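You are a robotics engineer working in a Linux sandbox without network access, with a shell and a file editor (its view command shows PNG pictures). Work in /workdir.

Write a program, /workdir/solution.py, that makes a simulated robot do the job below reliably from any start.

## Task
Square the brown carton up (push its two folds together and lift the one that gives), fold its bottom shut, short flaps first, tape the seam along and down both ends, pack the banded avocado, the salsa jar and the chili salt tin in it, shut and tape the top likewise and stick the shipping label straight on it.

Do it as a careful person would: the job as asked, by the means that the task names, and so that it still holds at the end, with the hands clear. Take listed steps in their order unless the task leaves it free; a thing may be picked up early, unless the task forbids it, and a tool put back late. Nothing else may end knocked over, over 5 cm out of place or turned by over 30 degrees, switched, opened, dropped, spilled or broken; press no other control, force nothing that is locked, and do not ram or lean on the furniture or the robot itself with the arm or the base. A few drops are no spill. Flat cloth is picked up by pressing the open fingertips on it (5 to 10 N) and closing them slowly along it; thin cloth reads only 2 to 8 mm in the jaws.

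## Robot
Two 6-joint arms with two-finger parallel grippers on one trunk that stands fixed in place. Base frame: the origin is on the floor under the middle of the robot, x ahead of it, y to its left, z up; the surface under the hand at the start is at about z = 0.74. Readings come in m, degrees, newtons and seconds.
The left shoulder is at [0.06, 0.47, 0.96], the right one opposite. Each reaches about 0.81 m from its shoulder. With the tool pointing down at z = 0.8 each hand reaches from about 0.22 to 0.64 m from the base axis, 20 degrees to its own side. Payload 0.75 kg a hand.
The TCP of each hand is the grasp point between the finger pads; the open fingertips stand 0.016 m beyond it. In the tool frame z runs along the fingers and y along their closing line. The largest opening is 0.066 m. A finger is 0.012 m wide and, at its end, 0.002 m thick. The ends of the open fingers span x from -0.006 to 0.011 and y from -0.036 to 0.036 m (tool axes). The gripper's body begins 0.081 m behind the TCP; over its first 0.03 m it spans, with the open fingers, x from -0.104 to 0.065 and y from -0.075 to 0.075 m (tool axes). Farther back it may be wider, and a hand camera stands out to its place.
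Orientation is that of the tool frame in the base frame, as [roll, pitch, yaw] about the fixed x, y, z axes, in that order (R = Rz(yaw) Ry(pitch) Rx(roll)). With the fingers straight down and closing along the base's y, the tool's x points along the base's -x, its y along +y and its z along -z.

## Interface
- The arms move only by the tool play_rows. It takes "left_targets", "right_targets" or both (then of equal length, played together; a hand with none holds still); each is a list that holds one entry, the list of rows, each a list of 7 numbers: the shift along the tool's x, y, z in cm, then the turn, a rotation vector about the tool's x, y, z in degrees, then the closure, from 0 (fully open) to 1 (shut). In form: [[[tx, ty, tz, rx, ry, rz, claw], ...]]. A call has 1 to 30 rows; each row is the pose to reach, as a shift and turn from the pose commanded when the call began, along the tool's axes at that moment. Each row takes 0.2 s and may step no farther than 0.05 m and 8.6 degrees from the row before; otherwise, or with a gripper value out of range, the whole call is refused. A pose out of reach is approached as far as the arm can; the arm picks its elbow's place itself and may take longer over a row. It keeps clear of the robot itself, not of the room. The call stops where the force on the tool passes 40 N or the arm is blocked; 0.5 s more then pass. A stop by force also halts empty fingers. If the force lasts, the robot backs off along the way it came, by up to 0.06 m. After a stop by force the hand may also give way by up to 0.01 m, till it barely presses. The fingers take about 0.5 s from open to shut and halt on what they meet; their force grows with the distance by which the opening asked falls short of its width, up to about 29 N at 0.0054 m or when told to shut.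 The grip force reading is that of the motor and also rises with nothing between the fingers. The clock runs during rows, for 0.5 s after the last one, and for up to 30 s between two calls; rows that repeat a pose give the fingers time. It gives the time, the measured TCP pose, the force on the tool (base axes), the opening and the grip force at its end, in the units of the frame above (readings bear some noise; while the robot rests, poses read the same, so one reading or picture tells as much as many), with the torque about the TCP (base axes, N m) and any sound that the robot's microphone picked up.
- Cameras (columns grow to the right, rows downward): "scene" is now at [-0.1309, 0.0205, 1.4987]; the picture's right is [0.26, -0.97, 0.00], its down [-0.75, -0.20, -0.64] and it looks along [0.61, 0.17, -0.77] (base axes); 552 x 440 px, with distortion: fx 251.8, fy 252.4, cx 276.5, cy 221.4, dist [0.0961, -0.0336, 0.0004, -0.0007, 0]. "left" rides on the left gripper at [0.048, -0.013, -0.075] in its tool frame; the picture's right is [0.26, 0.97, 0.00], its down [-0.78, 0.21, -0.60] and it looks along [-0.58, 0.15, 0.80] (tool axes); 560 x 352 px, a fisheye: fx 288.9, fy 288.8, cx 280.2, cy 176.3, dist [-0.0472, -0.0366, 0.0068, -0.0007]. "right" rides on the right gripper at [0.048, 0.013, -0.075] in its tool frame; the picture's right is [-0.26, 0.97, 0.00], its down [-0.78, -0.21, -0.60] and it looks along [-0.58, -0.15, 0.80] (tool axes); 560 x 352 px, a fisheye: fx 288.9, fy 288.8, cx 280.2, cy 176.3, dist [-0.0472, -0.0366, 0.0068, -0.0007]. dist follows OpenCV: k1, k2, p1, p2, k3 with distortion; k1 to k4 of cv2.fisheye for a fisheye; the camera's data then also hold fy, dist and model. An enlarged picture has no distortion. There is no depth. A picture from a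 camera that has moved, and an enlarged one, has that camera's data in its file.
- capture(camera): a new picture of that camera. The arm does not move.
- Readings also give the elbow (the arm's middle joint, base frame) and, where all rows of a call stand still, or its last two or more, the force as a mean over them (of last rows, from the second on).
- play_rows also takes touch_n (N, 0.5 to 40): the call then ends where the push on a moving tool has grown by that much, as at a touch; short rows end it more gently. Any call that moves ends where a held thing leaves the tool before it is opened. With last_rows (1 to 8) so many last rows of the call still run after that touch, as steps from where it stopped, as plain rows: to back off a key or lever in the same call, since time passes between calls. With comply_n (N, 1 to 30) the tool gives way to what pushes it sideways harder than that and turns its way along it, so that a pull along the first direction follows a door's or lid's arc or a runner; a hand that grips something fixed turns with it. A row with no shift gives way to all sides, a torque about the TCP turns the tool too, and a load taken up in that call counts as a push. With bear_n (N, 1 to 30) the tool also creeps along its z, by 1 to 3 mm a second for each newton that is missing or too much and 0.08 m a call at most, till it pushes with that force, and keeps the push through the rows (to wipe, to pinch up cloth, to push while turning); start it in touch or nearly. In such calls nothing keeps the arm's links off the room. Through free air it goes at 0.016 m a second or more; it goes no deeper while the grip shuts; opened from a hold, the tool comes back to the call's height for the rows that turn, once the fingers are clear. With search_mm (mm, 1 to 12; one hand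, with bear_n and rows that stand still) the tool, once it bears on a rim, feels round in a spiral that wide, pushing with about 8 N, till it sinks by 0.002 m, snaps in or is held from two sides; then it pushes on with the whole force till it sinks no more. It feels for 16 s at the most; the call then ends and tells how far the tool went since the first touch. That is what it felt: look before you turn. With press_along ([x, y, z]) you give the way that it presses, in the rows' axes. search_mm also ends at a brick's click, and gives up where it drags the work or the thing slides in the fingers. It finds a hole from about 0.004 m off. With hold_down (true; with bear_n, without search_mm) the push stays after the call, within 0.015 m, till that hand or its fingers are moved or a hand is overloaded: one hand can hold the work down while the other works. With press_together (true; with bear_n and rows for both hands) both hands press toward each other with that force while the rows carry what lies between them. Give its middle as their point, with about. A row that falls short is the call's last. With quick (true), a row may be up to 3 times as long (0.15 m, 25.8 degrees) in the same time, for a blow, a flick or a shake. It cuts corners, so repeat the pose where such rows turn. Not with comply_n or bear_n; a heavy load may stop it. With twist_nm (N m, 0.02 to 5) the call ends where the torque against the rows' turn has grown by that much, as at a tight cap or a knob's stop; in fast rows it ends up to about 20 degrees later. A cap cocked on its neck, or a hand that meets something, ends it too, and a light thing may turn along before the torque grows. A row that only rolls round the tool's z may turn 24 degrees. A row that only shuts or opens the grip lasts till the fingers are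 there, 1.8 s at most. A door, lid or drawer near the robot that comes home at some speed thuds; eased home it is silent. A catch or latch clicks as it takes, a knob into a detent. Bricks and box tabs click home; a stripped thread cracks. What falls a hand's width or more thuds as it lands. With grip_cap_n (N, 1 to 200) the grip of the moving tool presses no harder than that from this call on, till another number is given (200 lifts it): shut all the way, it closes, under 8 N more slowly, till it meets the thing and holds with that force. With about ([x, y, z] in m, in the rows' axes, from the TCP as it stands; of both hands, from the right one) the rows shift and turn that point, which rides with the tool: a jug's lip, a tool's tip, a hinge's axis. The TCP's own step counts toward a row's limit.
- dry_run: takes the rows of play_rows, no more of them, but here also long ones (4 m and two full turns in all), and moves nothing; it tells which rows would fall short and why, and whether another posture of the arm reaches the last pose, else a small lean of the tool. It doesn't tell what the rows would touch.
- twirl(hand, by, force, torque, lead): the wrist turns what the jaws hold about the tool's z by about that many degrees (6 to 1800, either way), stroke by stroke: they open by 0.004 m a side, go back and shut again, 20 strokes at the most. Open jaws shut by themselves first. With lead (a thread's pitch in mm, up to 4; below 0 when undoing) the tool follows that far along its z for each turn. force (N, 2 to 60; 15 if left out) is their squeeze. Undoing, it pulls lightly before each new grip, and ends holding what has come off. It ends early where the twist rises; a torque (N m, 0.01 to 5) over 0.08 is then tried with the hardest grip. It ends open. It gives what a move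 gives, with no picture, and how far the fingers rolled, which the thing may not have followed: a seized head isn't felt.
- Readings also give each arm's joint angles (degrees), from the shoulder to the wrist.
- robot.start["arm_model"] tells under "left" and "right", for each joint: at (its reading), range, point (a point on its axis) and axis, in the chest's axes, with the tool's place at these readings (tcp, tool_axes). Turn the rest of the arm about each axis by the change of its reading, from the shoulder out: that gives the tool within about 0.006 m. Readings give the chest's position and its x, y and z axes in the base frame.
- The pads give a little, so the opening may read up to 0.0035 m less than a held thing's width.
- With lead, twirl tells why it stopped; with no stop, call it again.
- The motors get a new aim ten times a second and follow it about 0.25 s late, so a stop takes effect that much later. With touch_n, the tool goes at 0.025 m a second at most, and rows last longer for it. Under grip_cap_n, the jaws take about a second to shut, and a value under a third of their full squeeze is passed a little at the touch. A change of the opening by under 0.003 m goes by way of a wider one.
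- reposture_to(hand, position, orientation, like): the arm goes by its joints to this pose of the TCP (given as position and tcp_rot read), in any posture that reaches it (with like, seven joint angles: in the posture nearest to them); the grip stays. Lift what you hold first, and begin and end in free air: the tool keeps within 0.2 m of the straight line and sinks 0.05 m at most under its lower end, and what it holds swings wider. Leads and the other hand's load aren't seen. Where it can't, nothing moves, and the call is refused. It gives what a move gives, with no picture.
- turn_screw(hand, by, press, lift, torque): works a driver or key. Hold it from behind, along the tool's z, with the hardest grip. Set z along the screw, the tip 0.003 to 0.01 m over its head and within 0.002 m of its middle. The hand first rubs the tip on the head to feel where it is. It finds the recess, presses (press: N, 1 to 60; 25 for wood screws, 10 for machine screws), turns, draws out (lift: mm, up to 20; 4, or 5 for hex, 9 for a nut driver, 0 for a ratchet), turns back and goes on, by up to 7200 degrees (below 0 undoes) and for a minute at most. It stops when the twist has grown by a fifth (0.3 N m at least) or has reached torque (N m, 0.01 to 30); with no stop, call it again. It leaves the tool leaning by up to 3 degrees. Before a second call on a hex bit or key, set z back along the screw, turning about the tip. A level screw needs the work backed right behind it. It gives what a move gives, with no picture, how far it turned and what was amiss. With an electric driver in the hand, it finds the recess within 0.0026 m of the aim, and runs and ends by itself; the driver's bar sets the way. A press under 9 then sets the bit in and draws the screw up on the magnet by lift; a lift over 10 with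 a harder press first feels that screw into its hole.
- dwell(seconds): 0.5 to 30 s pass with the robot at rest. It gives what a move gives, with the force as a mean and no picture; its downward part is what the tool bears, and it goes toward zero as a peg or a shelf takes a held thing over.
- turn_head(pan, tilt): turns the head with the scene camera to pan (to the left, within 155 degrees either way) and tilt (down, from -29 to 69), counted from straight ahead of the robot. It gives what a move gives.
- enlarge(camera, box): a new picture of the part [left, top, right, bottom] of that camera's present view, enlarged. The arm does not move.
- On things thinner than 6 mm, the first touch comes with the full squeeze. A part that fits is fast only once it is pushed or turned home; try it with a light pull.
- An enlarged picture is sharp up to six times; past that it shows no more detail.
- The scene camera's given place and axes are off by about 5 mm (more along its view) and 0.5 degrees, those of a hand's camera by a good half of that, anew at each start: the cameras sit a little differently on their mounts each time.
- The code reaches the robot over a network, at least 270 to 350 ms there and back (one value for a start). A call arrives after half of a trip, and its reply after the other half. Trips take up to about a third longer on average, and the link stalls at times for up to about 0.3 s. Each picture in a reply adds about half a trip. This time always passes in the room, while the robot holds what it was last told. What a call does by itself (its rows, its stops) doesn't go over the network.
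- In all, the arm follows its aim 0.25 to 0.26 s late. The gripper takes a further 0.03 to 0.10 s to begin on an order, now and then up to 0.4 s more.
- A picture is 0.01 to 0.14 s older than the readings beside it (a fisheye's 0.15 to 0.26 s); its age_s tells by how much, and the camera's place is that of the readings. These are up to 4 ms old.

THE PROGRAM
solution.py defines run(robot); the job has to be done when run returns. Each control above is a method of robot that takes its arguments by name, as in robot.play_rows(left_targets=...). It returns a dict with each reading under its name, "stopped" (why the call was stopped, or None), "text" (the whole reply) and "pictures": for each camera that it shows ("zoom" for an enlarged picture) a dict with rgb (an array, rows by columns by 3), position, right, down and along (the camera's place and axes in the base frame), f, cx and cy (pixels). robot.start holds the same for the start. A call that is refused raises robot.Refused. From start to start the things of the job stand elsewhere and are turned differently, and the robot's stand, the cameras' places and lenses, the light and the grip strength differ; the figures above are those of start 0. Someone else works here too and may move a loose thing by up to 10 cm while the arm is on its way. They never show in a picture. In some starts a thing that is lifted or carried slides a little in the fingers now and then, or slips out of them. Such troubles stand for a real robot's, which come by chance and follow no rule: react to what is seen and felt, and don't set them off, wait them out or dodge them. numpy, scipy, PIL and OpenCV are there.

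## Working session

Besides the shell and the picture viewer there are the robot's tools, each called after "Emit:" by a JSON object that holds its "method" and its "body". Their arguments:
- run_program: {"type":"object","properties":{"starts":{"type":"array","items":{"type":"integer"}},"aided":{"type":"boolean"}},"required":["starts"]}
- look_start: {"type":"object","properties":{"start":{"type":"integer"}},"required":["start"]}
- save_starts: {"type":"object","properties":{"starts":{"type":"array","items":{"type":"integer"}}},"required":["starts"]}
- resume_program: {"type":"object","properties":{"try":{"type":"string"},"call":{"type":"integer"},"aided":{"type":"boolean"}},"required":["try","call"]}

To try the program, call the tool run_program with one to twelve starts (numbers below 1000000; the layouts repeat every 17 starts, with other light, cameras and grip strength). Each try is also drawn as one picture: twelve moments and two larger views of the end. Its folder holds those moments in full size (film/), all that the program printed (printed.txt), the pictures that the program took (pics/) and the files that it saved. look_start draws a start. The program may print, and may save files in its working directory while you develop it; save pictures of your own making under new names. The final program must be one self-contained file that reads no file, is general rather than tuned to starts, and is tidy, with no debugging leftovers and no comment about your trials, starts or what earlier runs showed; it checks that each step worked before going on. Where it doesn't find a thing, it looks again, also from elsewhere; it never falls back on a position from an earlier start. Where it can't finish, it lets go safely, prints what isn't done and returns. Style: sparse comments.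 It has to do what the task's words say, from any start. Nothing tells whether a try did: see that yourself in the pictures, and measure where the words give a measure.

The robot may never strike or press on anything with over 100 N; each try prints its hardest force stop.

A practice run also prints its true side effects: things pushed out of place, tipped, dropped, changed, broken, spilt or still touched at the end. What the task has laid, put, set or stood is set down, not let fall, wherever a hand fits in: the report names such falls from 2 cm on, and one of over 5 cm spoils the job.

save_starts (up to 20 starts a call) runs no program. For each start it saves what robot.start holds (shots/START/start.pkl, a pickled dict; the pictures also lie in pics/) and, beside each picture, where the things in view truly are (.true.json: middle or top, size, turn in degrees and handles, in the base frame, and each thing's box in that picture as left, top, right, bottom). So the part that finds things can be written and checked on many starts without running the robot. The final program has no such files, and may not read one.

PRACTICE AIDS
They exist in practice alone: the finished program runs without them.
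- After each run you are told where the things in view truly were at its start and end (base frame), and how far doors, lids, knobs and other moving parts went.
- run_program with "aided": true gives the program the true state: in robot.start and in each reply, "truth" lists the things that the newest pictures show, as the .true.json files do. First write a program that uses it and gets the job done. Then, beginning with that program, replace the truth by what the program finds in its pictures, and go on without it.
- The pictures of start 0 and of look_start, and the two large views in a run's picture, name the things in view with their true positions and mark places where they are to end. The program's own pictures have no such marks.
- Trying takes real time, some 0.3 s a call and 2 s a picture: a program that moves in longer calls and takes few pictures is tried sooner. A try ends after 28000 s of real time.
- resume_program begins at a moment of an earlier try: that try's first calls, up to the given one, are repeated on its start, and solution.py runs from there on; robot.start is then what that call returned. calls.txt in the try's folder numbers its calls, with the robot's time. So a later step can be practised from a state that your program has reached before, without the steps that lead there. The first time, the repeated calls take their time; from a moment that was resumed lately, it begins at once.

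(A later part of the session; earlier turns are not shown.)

View /workdir/tmp/m.png

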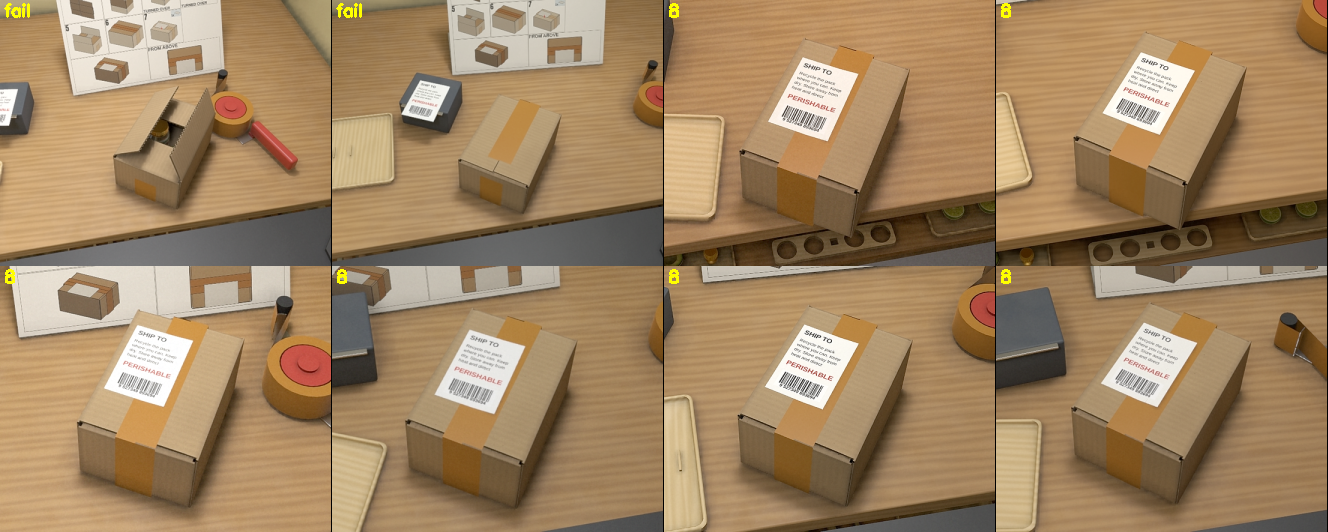

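```bash
cd /workdir && wc -l src/*.py && cat mk.sh lg.sh sumup.sh && cat dev/t.py && cat src/dev.py
```

```text
  486 src/10_core.py
   59 src/20_camera.py
  101 src/30_calib.py
  117 src/40_sight.py
  125 src/45_carton.py
  127 src/50_scene.py
  238 src/55_square.py
  145 src/60_flaps.py
  197 src/65_tape.py
  102 src/70_flip.py
  155 src/75_goods.py
   91 src/80_label.py
   43 src/90_job.py
   77 src/dev.py
 2063 total
#!/bin/bash
cd /workdir; cat src/[0-9]*.py src/dev.py dev/aid.py > tmp/sol.py; cat tmp/sol.py ${1:-dev/t.py} > solution.py; python3 -m py_compile solution.py && python3 -m pyflakes solution.py 2>/dev/null | grep -v redefinition | head
#!/bin/bash
# lg.sh run_start from [to] [width]: log lines between marks
grep -av '^  look' /workdir/runs/$1/log.txt | sed -n "/MARK $2/,/MARK ${3:-zzz}/p" | cut -c1-${4:-150}
#!/bin/bash
# sumup.sh run : one-line status per start
for d in /workdir/runs/$1_start*; do echo "$(basename $d): $(grep -a '^MARK' $d/log.txt | tail -1 | cut -d' ' -f2-6) | $(grep -a 'FAILED\|ALL DONE' $d/log.txt | cut -c1-110) | stops $(grep -ac 'stopped in' $d/log.txt) open $(grep -a 'open_flat' $d/log.txt | cut -c13 | tr -d '\n') short $(grep -ac 'press_short' $d/log.txt) long $(grep -ac 'fold_long' $d/log.txt) slide $(grep -ac 'slide_carton' $d/log.txt) tape $(grep -a 'run_tape' $d/log.txt | cut -c12 | tr -d '\n') shows $(grep -a 'tape_shows' $d/log.txt | cut -c14 | tr -d '\n')"; done
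def run(robot): job(robot)

# ================= development only
import pickle, os, copy, time, traceback
np.set_printoptions(precision=4,suppress=True,linewidth=170)
LOG=open('log.txt','w') if os.environ.get('OFFLINE') is None else None
def fm(v,n=0,k=1): return '('+','.join('%.*f'%(n,x*k) for x in v)+')'
def mm(v): return fm(v,0,1000)
def log(*a): print(*a,file=LOG,flush=True)
DRY=False; TRUTH={}; MEM={}; NCALL=[0]; SC=[None]; PICS=True
_call=Rig.call
def call(self,name,**args):
    r=_call(self,name,**args); NCALL[0]+=1
    if 'truth' in r:
        [TRUTH.pop(k) for k in list(TRUTH) if 'carton' in k]; TRUTH.update({t['name']:t for t in r['truth']})
    t=[l[:150] for l in r['text'].split('\n') if l.strip() and not l.startswith(('left_','right_','time','chest','head','right joints','left joints')) and 'truth' not in l and not l.startswith('stops so far')]
    if t and name not in('enlarge','capture'): log('   #%d'%NCALL[0],*t[:3])
    if 'left_position' in r: pickle.dump((name,args,{k:v for k,v in r.items() if k not in('pictures',)},{h:(a.q,a.aim,a.drag,a.trim,a.push,a.offset,a.goal) for h,a in self.arms.items()},NCALL[0]),open('hist.pkl','ab'))
    return r
Rig.call=call
def smark(name,sc,**extra):
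    rig,eye=sc.rig,sc.eye
    st={k:v for k,v in rig.__dict__.items() if k not in('robot','tallest')}; st['reply']={k:v for k,v in rig.reply.items() if k!='pictures'}; st['arms']={h:dict(a.__dict__) for h,a in rig.arms.items()}
    pickle.dump((st,eye.correction,eye.whole,[],NCALL[0],dict(TRUTH)),open('mark_%s.pkl'%name,'wb'))
    extra.update(work=sc.work,gun_home=sc.gun_home,gun=sc.gun and (sc.gun.axes,sc.gun.origin))
    pickle.dump((sc.wood,{n:(t.place,t.yaw,t.height) for n,t in sc.things.items()},sc.carton and sc.carton.__dict__,extra),open('scene_%s.pkl'%name,'wb'))
    log('MARK',name,'call',NCALL[0],'t %.0f'%rig.reply['time_s'],time.strftime('%H:%M:%S'))
def sresume(robot,run,name):
    st,corr,whole,more,n,T=pickle.load(open('/workdir/runs/%s/mark_%s.pkl'%(run,name),'rb'))
    rig=Rig.__new__(Rig); A={h:Arm(h) for h in HANDS}
    for h in HANDS: A[h].__dict__.update(st['arms'][h])
    rig.robot=robot; rig.sounds=[]; rig.tallest=TABLE_TOP; rig.side=-.68; rig.__dict__.update(st); rig.arms=A; eye=Eye.__new__(Eye); eye.rig=rig; eye.correction=corr; eye.whole=whole; NCALL[0]=n; TRUTH.update(T)
    f='/workdir/runs/%s/scene_%s.pkl'%(run,name)
    if not os.path.exists(f): sc=Scene(rig,eye); sc.survey(); return sc
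    sc=Scene.__new__(Scene); sc.rig,sc.eye,sc.things,sc.carton=rig,eye,known_things(),None
    sc.wood,T,C,extra=pickle.load(open(f,'rb')); MEM.update(extra); sc.work,sc.gun_home,sc.gun=extra.get('work'),extra.get('gun_home'),None
    if extra.get('gun'): sc.gun=Gun(rig); sc.gun.seat(*extra['gun'])
    for n,t in sc.things.items(): t.place,t.yaw,t.height=T[n]
    if C: sc.carton=Carton(0,0,0); sc.carton.__dict__.update(C); sc.expect(sc.carton)
    SC[0]=sc
    return sc
def tr(n): return TRUTH.get(n)
def angles():
    s=''
    for n,t in TRUTH.items():
        if n=='brown carton': s='C%s y%.0f t%.0f'%(mm(t['centre']),t['yaw'],t['tilt'])+s
        elif n.endswith('wall'):
            if 'w=' not in s: s+=' w=%.0f'%(180-t['now'] if 'back' in n else t['now'])
        elif n.endswith('flap') and abs(t['now'])>1.5: s+=' %s%s=%.0f'%(n.split()[2][0].replace('b','k'),n.split()[3][0],t['now'])
    return s
def brief(rig,tag='',hands=HANDS):
    log(tag,*[h[0]+mm(rig.tip(h))+'e'+mm(rig.pose(h)[0]-rig.goal(h)[0])+'F'+fm(rig.force(h)) for h in hands],angles())
def away(rig):
    rig.call('turn_head',pan=-100,tilt=-25); rig.call('capture',camera='scene')
def shot(eye,name,p,r=0.15):
    if DRY: return
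    v=eye.look(np.array(p,float),r); cv2.imwrite('s_%s.png'%name,(255*(v.rgb[...,::-1]/255)**.75).astype(np.uint8)); return v
def handshot(rig,h,name):
    p=rig.call('capture',camera=h)['pictures'][h]; cv2.imwrite('s_%s.png'%name,p['rgb'][...,::-1]); return p
def guntrue(R0):
    t=tr('red tape gun'); c=vec(*t['centre']); h=vec(*t['handles'][0])-c
    def f(v):
        R=turn(v)@R0
        return np.r_[(R@vec(-0.093,-0.0175,0)-h)*1000,np.degrees(np.arccos(min(1,R[2,2])))-t['tilt'],v*.05]
    return c,turn(least_squares(f,np.zeros(3)).x)@R0
def gunlog(rig,gun,tag,k=None):
    p,R=rig.pose('right'); RG=R@gun.axes; x=(); f=(lambda P:mm(P)) if k is None else (lambda P:mm((P-k.centre-Z*CARD)@np.c_[k.u,k.n,Z]))
    if tr('red tape gun') and not DRY:
        c,Rt=guntrue(RG); x=('true',f(c+Rt@ROLLER),'dR',fm(rotvec(RG.T@Rt)),'grip',mm(Rt.T@(p-c)))
    log(tag,'goal',f(rig.goal('right')[0]+rig.goal('right')[1]@gun.roller),'est',f(p+R@gun.roller),*x,'F',fm(rig.force('right')),'g%.1f'%(rig.gap('right')*1000),angles())
TN={'tray':'goods tray','avocado':'banded avocado','jar':'salsa jar','tin':'chili salt tin','label':'shipping label','tape gun':'red tape gun','flat carton':'brown carton'}
def klog(k):
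    l,r=tr('brown carton left wall'),tr('brown carton right wall'); e=''
    if l and r and not DRY:
        l,r=vec(*l['centre']),vec(*r['centre']); e='err%s y%+.1f'%(mm((k.centre-(rz(k.yaw)@turn(X*90*k.lying))[:,2]*.051-(l+r)/2)[:2]),wrap(k.yaw-heading(r-l),180))
    log('  carton',mm(k.centre),'y%.1f s%.1f'%(k.yaw,k.skew),fm(list(k.flaps.values())),'%.2f'%k.score,e,'|',angles().partition(' t')[2][2:])
def glog(tag,n,k=None):
    t=tr(TN[n]); log('  ',tag,n,'none' if not t else (mm(vec(*t['centre']) if k is None else (vec(*t['centre'])-k.centre*vec(1,1,0))@rz(k.yaw)),'y%.0f t%.0f'%(t['yaw'],t['tilt'])))
```

```bash
cd /workdir && cat src/10_core.py src/90_job.py
```

```text
import copy
from collections import namedtuple
from itertools import accumulate

import cv2
import numpy as np
from scipy.optimize import least_squares
from scipy.spatial.transform import Rotation

X, Y, Z = np.eye(3)
HANDS = ('left', 'right')
TABLE, CEILING = 0.74, 0.84
TIP = np.array([0.0038, 0, 0.0163])
JAWS = 0.066


class Failed(Exception):
    pass


# ---------------------------------------------------------------- geometry

def vec(*v):
    return np.array(v, float)


def norm(v):
    return float(np.linalg.norm(v))


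def unit(v):
    return np.asarray(v, float) / norm(v)


def turn(rotvec):
    return Rotation.from_rotvec(rotvec, degrees=True).as_matrix()


def rotvec(R):
    return Rotation.from_matrix(R).as_rotvec(degrees=True)


def rz(angle):
    return turn(Z * angle)


def cos(angle):
    return np.cos(np.radians(angle))


def sin(angle):
    return np.sin(np.radians(angle))


def heading(v):
    return float(np.degrees(np.arctan2(v[1], v[0])))


def wrap(angle, period=360):
    return (angle + period / 2) % period - period / 2


def soft(error, scale):
    """Residuals that count less and less beyond scale."""
    return error / (1 + (error / scale) ** 2) ** 0.25


def tool(azimuth, tilt, roll=0):
    """Fingers lean by tilt from straight down toward azimuth; at roll 0 they close level."""
    return rz(azimuth) @ turn(-Y * tilt) @ np.diag([-1., 1, -1]) @ rz(roll)


def at_tip(point, R, gap=None, push=None):
    return np.asarray(point, float) - R @ TIP, R, gap, push


# ---------------------------------------------------------------- arms

SHOULDER = {'left': vec(0.06, 0.47, 0.96), 'right': vec(0.06, -0.47, 0.96)}
SENSE = {'left': vec(-1, 1, 1, -1, 1, -1), 'right': np.ones(6)}
LOW, HIGH = vec(-175, -104, 2, -175, -105, -175), vec(175, 70, 178, 175, 126, 175)
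STIFFNESS, FRICTION = vec(75, 260, 260, 55, 110, 20), vec(0.05, 0.7, 0.5, 0.2, 0.2, 0.15)
UPPER_ARM, FOREARM, HAND = vec(0.05955, 0, 0.3), 0.3, 0.1996
FLANGE = turn(Y * 90)
ASIDE, PARKED = vec(0, -30, 115), vec(0, -30, 115, 0, 85, 0)


def forward(hand, q):
    """TCP, tool axes and Jacobian at the joint angles q."""
    q = q * SENSE[hand]
    waist = rz(q[0])
    fore = waist @ turn(Y * (q[1] + q[2] - 90))
    rolled = fore @ turn(X * q[3])
    bent = rolled @ turn(Y * q[4])
    base = SHOULDER[hand]
    elbow = base + waist @ turn(Y * q[1]) @ UPPER_ARM
    wrist = elbow + fore[:, 0] * FOREARM
    p = wrist + bent[:, 0] * HAND
    axes = np.array([Z, waist[:, 1], waist[:, 1], fore[:, 0], rolled[:, 1], bent[:, 0]])
    arms = p - np.array([base, base, elbow, wrist, wrist, wrist])
    return p, bent @ turn(X * q[5]) @ FLANGE, np.c_[np.cross(axes, arms), axes].T * SENSE[hand]


def inverse(hand, p, R, near=None):
    """Joint angles for a pose (the wrist posture nearest to near), or None beyond reach."""
    d = p - R[:, 2] * HAND - SHOULDER[hand]
    upper, span = norm(UPPER_ARM), norm(d)
    if not 0.05 < span < upper + FOREARM:
        return None
    crank = np.degrees(np.arctan2(UPPER_ARM[0], UPPER_ARM[2]))
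    inner = np.degrees(np.arccos((upper ** 2 + FOREARM ** 2 - span ** 2) / (2 * upper * FOREARM)))
    lift = np.degrees(np.arctan2(np.hypot(d[0], d[1]), d[2])
                      - np.arccos((upper ** 2 + span ** 2 - FOREARM ** 2) / (2 * upper * span)))
    arm = [heading(d), lift - crank, 180 - inner + crank]
    M = (rz(arm[0]) @ turn(Y * (arm[1] + arm[2] - 90))).T @ R @ FLANGE.T
    a, b, c = np.degrees([np.arctan2(M[1, 0], -M[2, 0]), np.arccos(np.clip(M[0, 0], -1, 1)),
                          np.arctan2(M[0, 1], M[0, 2])])
    q = vec(*arm, a, b, c) * SENSE[hand]
    return q if near is None else min(q, flipped(q), key=lambda q: np.abs(q - near).sum())


def flipped(q):
    return vec(*q[:3], wrap(q[3] + 180), -q[4], wrap(q[5] + 180))


def in_range(q, margin=0):
    return q is not None and (q > LOW + margin).all() and (q < HIGH - margin).all()


def between(a, b, t):
    return a[0] + t * (b[0] - a[0]), a[1] @ turn(t * rotvec(a[1].T @ b[1]))


def joint_way(hand, a, b):
    """Poses on the straight way between the joint angles a and b."""
    fine = [forward(hand, a + t * (b - a))[:2] for t in np.linspace(0, 1, 21)]
    rows = max(max(norm(q - p) / 0.034, norm(rotvec(R.T @ S)) / 6.5) for (p, R), (q, S) in zip(fine, fine[1:]))
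    return [forward(hand, a + t * (b - a))[:2] for t in np.linspace(0, 1, int(20 * rows) + 2)[1:]]


def posture(hand, way, now=None):
    """The first joint angles with which the arm follows way best, and its least margin (degrees) on it."""
    poses = way[:1]
    for a, b in zip(way, way[1:]):
        n = int(max(norm(b[0] - a[0]) / 0.04, norm(rotvec(a[1].T @ b[1])) / 10)) + 1
        poses += [between(a, b, k / n) for k in range(1, n + 1)]
    plain = [inverse(hand, *pose[:2]) for pose in poses]
    if any(q is None for q in plain):
        return None, -180
    options = []
    for first in (plain[0], flipped(plain[0])):
        qs = [first]
        for q in plain[1:]:
            qs.append(min(q, flipped(q), key=lambda q: np.abs(q - qs[-1]).sum()))
        qs = np.array(qs)
        jump = np.abs(np.diff(qs, axis=0)).max(initial=0)
        options.append((first, min((qs - LOW).min(), (HIGH - qs).min(), qs[:, 2].min() - 12, 60 - jump)))
    return max(options, key=lambda o: o[1] if now is None else min(o[1], 15) - np.abs(o[0] - now).max() / 100)


def lattice(*spans):
    """Points (m) that fill a box given by its three spans in mm."""
    ticks = [np.linspace(a, b, int(np.ceil(abs(b - a) / 16)) + 1) for a, b in spans]
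    return np.stack(np.meshgrid(*ticks), -1).reshape(-1, 3) / 1000


HAND_BODY = np.vstack([lattice((-18, 18), (-76, 76), (-70, -100)), lattice((45, 65), (-23, 23), (-65, -85)),
                       lattice((-80, -55), (-21, 21), (-86, -86)), lattice((-110, -80), (-21, 21), (-92, -138)),
                       lattice((-35, 35), (-35, 35), (-110, -190))])
FINGER = np.vstack([lattice(xs, ys, (z, z)) for xs, ys, z in (
    ((-1.5, 9.1), (0.7, 0.7), 16.3), ((-6.5, 11.4), (2, 7.5), 2), ((-11.6, 13.6), (3, 14), -12),
    ((-19, 20), (4, 18), -30), ((-26, 26), (5, 22), -48))])


def hand_points(p, R, gap=None):
    finger = FINGER + Y * (JAWS if gap is None else gap) / 2
    return p + np.vstack([HAND_BODY, finger, finger * vec(1, -1, 1)]) @ R.T


def stretch(hand, p, R):
    return norm(p - R[:, 2] * HAND - SHOULDER[hand])


def within_reach(hand, p, R, most=0.585):
    while stretch(hand, p, R) > most:
        p = p + unit((SHOULDER[hand] - p + R[:, 2] * HAND) * vec(1, 1, 0)) * 0.005
    return p, R


def box_distance(excess):
    return np.linalg.norm(np.maximum(excess, 0), axis=-1) + np.minimum(excess.max(-1), 0)


class Block:
    """A box whose upright edges may be rounded."""

    def __init__(self, centre, axes, size, rounding=0):
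        self.centre, self.axes, self.half, self.rounding = centre, axes, np.asarray(size) / 2, rounding
        self.top = centre[2] + np.abs(axes[2]) @ self.half

    def distance(self, points):
        d = np.abs((points - self.centre) @ self.axes) - self.half
        return box_distance(np.stack([box_distance(d[..., :2] + self.rounding) - self.rounding, d[..., 2]], -1))


TABLE_TOP = Block(vec(0.5, 0, TABLE - 0.1), np.eye(3), (1, 2, 0.2))
TRUNK = Block(vec(-0.15, 0, 1), np.eye(3), (0.4, 0.4, 2))


def sag_torque(hand, q):
    """Joint torques of that part of the arm's weight which its motors leave uncompensated."""
    p, R, J = forward(hand, q)
    waist, wrist = rz(q[0] * SENSE[hand][0]), p - R[:, 2] * HAND
    elbow = SHOULDER[hand] + waist @ turn(Y * q[1]) @ UPPER_ARM
    pivots = np.array([SHOULDER[hand]] * 2 + [elbow] + [wrist] * 3)
    masses = ((0.46, 0.6 * elbow + 0.4 * SHOULDER[hand], 2), (0.42, 0.62 * wrist + 0.38 * elbow, 3),
              (0.48, wrist + R[:, 2] * 0.11, 6))
    return sum(9.81 * m * (np.cross(c - pivots, Z) * J[3:].T).sum(1) * (np.arange(6) < n) for m, c, n in masses)


class Arm:
    """Where an arm is wanted (goal, jaws, push) and what its soft joints have to be told for that."""

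    def __init__(self, hand):
        self.hand, self.offset, self.drag, self.trim = hand, np.zeros(6), np.zeros(6), np.zeros(6)
        self.push, self.load, self.lever = np.zeros(3), (0, np.zeros(3)), TIP
        self.held = np.zeros((0, 3))
        self.goal = self.command = self.jaws = self.q = self.aim = None

    def told(self, q, push):
        p, R, J = forward(self.hand, q)
        weight = Z * 9.81 * self.load[0]
        wrench = np.r_[push + weight, np.cross(R @ self.lever, push) + np.cross(R @ self.load[1], weight)]
        aim = q + np.degrees((J.T @ wrench + sag_torque(self.hand, q)) / STIFFNESS) + self.trim
        if self.aim is not None:
            self.drag = np.clip(self.drag + 12 * (aim - self.aim), -FRICTION, FRICTION)
        self.q, self.aim = q, aim
        return np.clip(aim + self.drag - self.offset, LOW + 1, HIGH - 1)


class Rig:
    """The two arms in true coordinates."""

    def __init__(self, robot):
        self.robot, self.reply, self.sounds = robot, robot.start, []
        self.tallest, self.side = TABLE_TOP, -0.68
        self.arms = {h: Arm(h) for h in HANDS}
        self.adopt(*HANDS)
        for h, arm in self.arms.items():
            arm.jaws = self.gap(h)

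    def call(self, name, **args):
        reply = getattr(self.robot, name)(**args)
        if 'left_position' in reply:
            self.reply = reply
        self.sounds += (reply.get('heard') or '').split(', ')
        return reply

    def reading(self, hand):
        R = Rotation.from_euler('xyz', self.reply[hand + '_tcp_rot'], degrees=True).as_matrix()
        return np.array(self.reply[hand + '_position']), R

    def joints(self, hand):
        coarse = np.delete(np.array(self.reply[hand + '_joint angles'], float), 2)
        p, R, J = forward(hand, coarse)
        seen_p, seen_R = self.reading(hand)
        error = np.r_[seen_p - p, np.radians(rotvec(seen_R @ R.T)) * 0.05]
        J = J * vec(1, 1, 1, 0.05, 0.05, 0.05)[:, None]
        return coarse + np.degrees(np.linalg.solve(J.T @ J + 1e-2 * np.eye(6), J.T @ error))

    def pose(self, hand):
        return forward(hand, self.joints(hand) + self.arms[hand].offset)[:2]

    def tip(self, hand):
        p, R = self.pose(hand)
        return p + R @ TIP

    def goal(self, hand):
        return self.arms[hand].goal

    def force(self, hand):
        return np.array(self.reply[hand + '_contact_force'])

    def gap(self, hand):
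        return self.reply[hand + '_finger_gap']

    def holds(self, hand, width, tolerance=0.009):
        return abs(self.gap(hand) - width) < tolerance

    def adopt(self, *hands):
        """After a stop the robot holds the measured poses as its commands."""
        for hand, arm in ((h, self.arms[h]) for h in hands):
            arm.command, arm.goal, arm.push = self.reading(hand), self.pose(hand), np.zeros(3)
            arm.q, arm.aim, arm.drag = self.joints(hand) + arm.offset, None, np.zeros(6)

    def halt(self, hand):
        """Makes the measured pose the command, where the robot has not done so itself."""
        self.adopt(hand)
        self.call('reposture_to', hand=hand, position=self.reply[hand + '_position'],
                  orientation=self.reply[hand + '_tcp_rot'], like=self.reply[hand + '_joint angles'])

    def reposture(self, hand, p, R, like=None):
        arm, q = self.arms[hand], inverse(hand, p, R, like)
        if not in_range(q):
            raise Failed(f'the {hand} hand cannot reach {np.round(p, 2)}')
        before, arm.trim, arm.push = (arm.command, arm.goal, arm.q), np.zeros(6), np.zeros(3)
        q = arm.told(q, arm.push)
        arm.command, arm.goal = forward(hand, q)[:2], (np.array(p, float), R)
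        angles = Rotation.from_matrix(arm.command[1]).as_euler('xyz', degrees=True)
        try:
            trouble = self.call('reposture_to', hand=hand, position=arm.command[0].tolist(), orientation=angles.tolist(),
                                like=np.insert(q, 2, 0).tolist())['stopped']
        except self.robot.Refused as refusal:
            arm.command, arm.goal, arm.q = before
            raise Failed(f'the {hand} arm found no way ({refusal})')
        if trouble:
            self.adopt(*HANDS)
            raise Failed(f'the {hand} arm was stopped on its way')

    def body(self, hand, way):
        """Points of the hand and of what it holds, in all the poses of way."""
        return np.vstack([np.vstack([hand_points(*pose[:3]), pose[0] + self.arms[hand].held @ pose[1].T]) for pose in way])

    def raised(self, hand, p, R):
        """The pose lifted over everything on the table; far from the carton less, if that is hard on the wrist."""
        points = self.body(hand, [(p, R)])
        high, low = (within_reach(hand, p + Z * max(0, top - points[:, 2].min()), R, 0.596)
                     for top in (max(CEILING + 0.015, self.tallest.top + 0.027), CEILING + 0.015))
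        points[:, 2] = self.tallest.centre[2]
        return low if self.tallest.distance(points).min() > 0.05 and posture(hand, [high, (p, R)])[1] < 0 else high

    def room(self, hand, way):
        """How far the hand stays above the things on the table, and off the wall, the carton and the trunk."""
        points = self.body(hand, way)
        return vec(points[:, 2].min() - CEILING, points[:, 1].min() - self.side,
                   self.tallest.distance(points).min() - 0.02, TRUNK.distance(points).min())

    def route(self, hand, q):
        """Stops on the way to the joint angles q that leave the hand room; the wrist flips aside."""
        now, best = self.arms[hand].q, (-1, None)
        least = np.minimum(0, self.room(hand, [forward(hand, end)[:2] for end in (now, q)]) - 0.002)
        leaves, arrivals = ([[]] + [[end + by] for by in (vec(40, 0, 0, 0, 0, 0), vec(0, -25, 0, 0, 0, 0))] for end in (now, q))
        asides = [[]] * int(now[4] * q[4] > 0) \
            + [[np.r_[ASIDE + X * waist, wrist] for wrist in (now[3:], q[3:])] for waist in (0, 20, 40)]
        for stops in sorted((leave + aside + arrive + [q] for aside in asides for leave in leaves for arrive in arrivals),
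                            key=len):
            room = min(self.room(hand, [pose for a, b in zip([now] + stops, stops) for pose in joint_way(hand, a, b)]) - least)
            if room > best[0] + 0.003:
                best = room, stops
            if room > 0:
                break
        return best[1]

    def swing(self, hand, q):
        arm, stops = self.arms[hand], self.route(hand, q)
        arm.trim = np.zeros(6)
        for stop in stops:
            if arm.q[4] * stop[4] < 0:
                straight = arm.q + (stop - arm.q) * arm.q[4] / (arm.q[4] - stop[4])
                before, after = (np.r_[straight[:4], 15 * np.sign(a[4]), straight[5]] for a in (arm.q, stop))
                self.follow(hand, before)
                self.reposture(hand, *forward(hand, after)[:2], after)
            self.follow(hand, stop)

    def follow(self, hand, q):
        arm = self.arms[hand]
        self.play({hand: [(*pose, arm.jaws, np.zeros(3)) for pose in joint_way(hand, arm.q, q)]})
        if np.abs(self.joints(hand) + arm.offset - q).max() > 6 or norm(self.lag(hand)) > 0.014:
            self.reposture(hand, *forward(hand, q)[:2], q)

    def rise(self, hand):
        p, R = self.raised(hand, *self.goal(hand))
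        if norm(p - self.goal(hand)[0]) > 0.001 or self.arms[hand].push.any():
            self.move(**{hand: (p, R)})

    def enter(self, hand, way):
        """Goes over everything to the first pose of way, in the posture that suits the rest of it."""
        q, margin = posture(hand, [self.raised(hand, *way[0][:2])] + way, self.arms[hand].q)
        if margin < 0:
            raise Failed(f'the {hand} hand cannot work at {np.round(way[0][0], 2)}')
        self.rise(hand)
        self.swing(hand, q)
        self.move(**{hand: way[0]})

    def park(self, *hands):
        for hand in hands:
            if np.abs(self.arms[hand].q - PARKED).max() > 1:
                self.rise(hand)
                self.swing(hand, PARKED)

    def commands(self, rows):
        """What the arms are told for rows, split up where a step would be too long."""
        told = {h: [] for h in rows}
        for row in zip(*rows.values()):
            before = {h: self.arms[h].command for h in rows}
            for h, (p, R, jaws, push) in zip(rows, row):
                arm = self.arms[h]
                arm.goal, arm.jaws, arm.push = (p, R), jaws, push
                arm.command = forward(h, arm.told(inverse(h, *within_reach(h, p, R, 0.603), arm.q), push))[:2]
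            n = 1 + int(max(max(norm(self.arms[h].command[0] - p) / 0.048, norm(rotvec(R.T @ self.arms[h].command[1])) / 8.3)
                            for h, (p, R) in before.items()))
            for h, arm in ((h, self.arms[h]) for h in rows):
                told[h] += [(*between(before[h], arm.command, k / n), arm.jaws) for k in range(1, n + 1)]
        return told

    def play(self, rows, **options):
        """Plays rows of (TCP, axes, jaw gap, push) per hand; tells whether all of them ran."""
        for h in rows:
            for p, R, *_ in rows[h]:
                if stretch(h, p, R) > 0.62:
                    raise Failed(f'the {h} hand cannot reach {np.round(p, 2)}')
        start = {h: self.arms[h].command for h in rows}
        told = self.commands(rows)
        for first in range(0, len(next(iter(told.values()))), 30):
            args = {}
            for h in rows:
                p0, R0 = told[h][first - 1][:2] if first else start[h]
                args[h + '_targets'] = [[[*(R0.T @ (p - p0) * 100).tolist(), *rotvec(R0.T @ R).tolist(),
                                          float(np.clip(1 - jaws / JAWS, 0, 1))]
                                         for p, R, jaws in told[h][first:first + 30]]]
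            reply = self.call('play_rows', **args, **options)
            if reply['stopped'] or 'now the measured' in reply['text']:
                self.adopt(*(HANDS if reply['stopped'] else rows))
                return False
            if 'out of reach' in reply['text']:
                for h in rows:
                    self.halt(h)
                return False
        return True

    def move(self, step=0.025, swing=6, rows=1, **args):
        """Straight moves through waypoints (TCP, axes, gap, push) per hand; None keeps the first three."""
        ways = {h: args.pop(h) for h in HANDS if h in args}
        ways = {h: w if isinstance(w, list) else [w] for h, w in ways.items()}
        now = {h: (*self.goal(h), self.arms[h].jaws, self.arms[h].push) for h in ways}
        path = {h: [] for h in ways}
        for k in range(max(map(len, ways.values()))):
            then, n = {}, rows
            for h, way in ways.items():
                given = (*(way[k] if k < len(way) else ()), None, None, None, None)
                then[h] = [old if new is None else new for old, new in zip((*now[h][:3], np.zeros(3)), given)]
                n = max(n, np.ceil(norm(then[h][0] - now[h][0]) / step), np.ceil(norm(then[h][3] - now[h][3]) / 5),
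                        np.ceil(norm(rotvec(now[h][1].T @ then[h][1])) / swing))
            for h in ways:
                (p0, R0, g0, f0), (p1, R1, g1, f1) = now[h], then[h]
                for t in np.arange(1, n + 1) / n:
                    path[h].append((p0 + t * (p1 - p0), R0 @ turn(t * rotvec(R0.T @ R1)),
                                    g0 + t * (g1 - g0), f0 + t * (f1 - f0)))
            now = then
        return self.play(path, **args)

    def shift(self, hand, by, push=None, **options):
        return self.move(**{hand: (self.goal(hand)[0] + by, None, None, push)}, **options)

    def settle(self, *hands, tolerance=0.0015):
        """Trims the commands until hands that are in free air stand at their goals."""
        for _ in range(3):
            off = [h for h in hands if norm(self.goal(h)[0] - self.pose(h)[0]) > tolerance]
            for h in off:
                arm = self.arms[h]
                arm.trim += 0.8 * (arm.q - self.joints(h) - arm.offset)
            if not off or not self.move(**{h: () for h in off}):
                break

    def lag(self, hand):
        return self.goal(hand)[0] - self.pose(hand)[0]

    def feel(self, hand, way, force, most, step=0.004):
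        """Steps along way until the hand gets no farther, then rests there with that force."""
        push = self.arms[hand].push
        for k in range(int(most / step)):
            before = self.pose(hand)[0]
            if not self.shift(hand, way * step, push, step=0.004) or k and (self.pose(hand)[0] - before) @ way < step / 4:
                self.shift(hand, -way * (self.lag(hand) @ way), push + way * force)
                return True
        return False

    def pinch(self, hand):
        self.move(**{hand: (None, None, 0)}, rows=5)
        self.move(**{hand: ()}, rows=2)
        return self.gap(hand)

    def release(self, hand, gap=JAWS):
        arm = self.arms[hand]
        arm.load, arm.lever, arm.held = (0, np.zeros(3)), TIP, np.zeros((0, 3))
        self.move(**{hand: (None, None, gap)}, rows=4)


# ---------------------------------------------------------------- the job

STEPS = (('squaring the carton up', square_up), ('turning its bottom up', turn_bottom_up),
         ('folding the bottom', fold_bottom), ('taping the bottom', tape_bottom), ('turning the carton over', turn_over),
         ('packing the goods', pack_goods), ('folding the top', fold_top), ('taping the top', tape_top),
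         ('sticking the label on', stick_label))


def set_up(robot):
    rig = Rig(robot)
    for hand in HANDS:
        rig.reposture(hand, *PARK[hand])
    eye = Eye(rig)
    calibrate(rig, eye)
    scene = Scene(rig, eye)
    scene.survey()
    return scene


def stand_down(scene):
    """Lays the gun back and takes the hands clear, as far as that can still be done."""
    rig = scene.rig
    for action in (lambda: rig.park('left'), lambda: scene.gun and put_gun_down(scene, scene.gun, *scene.gun_home),
                   lambda: rig.release('right'), lambda: rig.park('right')):
        try:
            action()
        except (Failed, rig.robot.Refused) as trouble:
            print('While letting go:', trouble)


def run(robot):
    scene, done = None, 0
    try:
        scene = set_up(robot)
        for _, step in STEPS:
            step(scene)
            done += 1
    except (Failed, robot.Refused) as trouble:
        print(f'Stopped, since {trouble}. Not done:', ', '.join(name for name, _ in STEPS[done:]))
        if scene:
            stand_down(scene)
```

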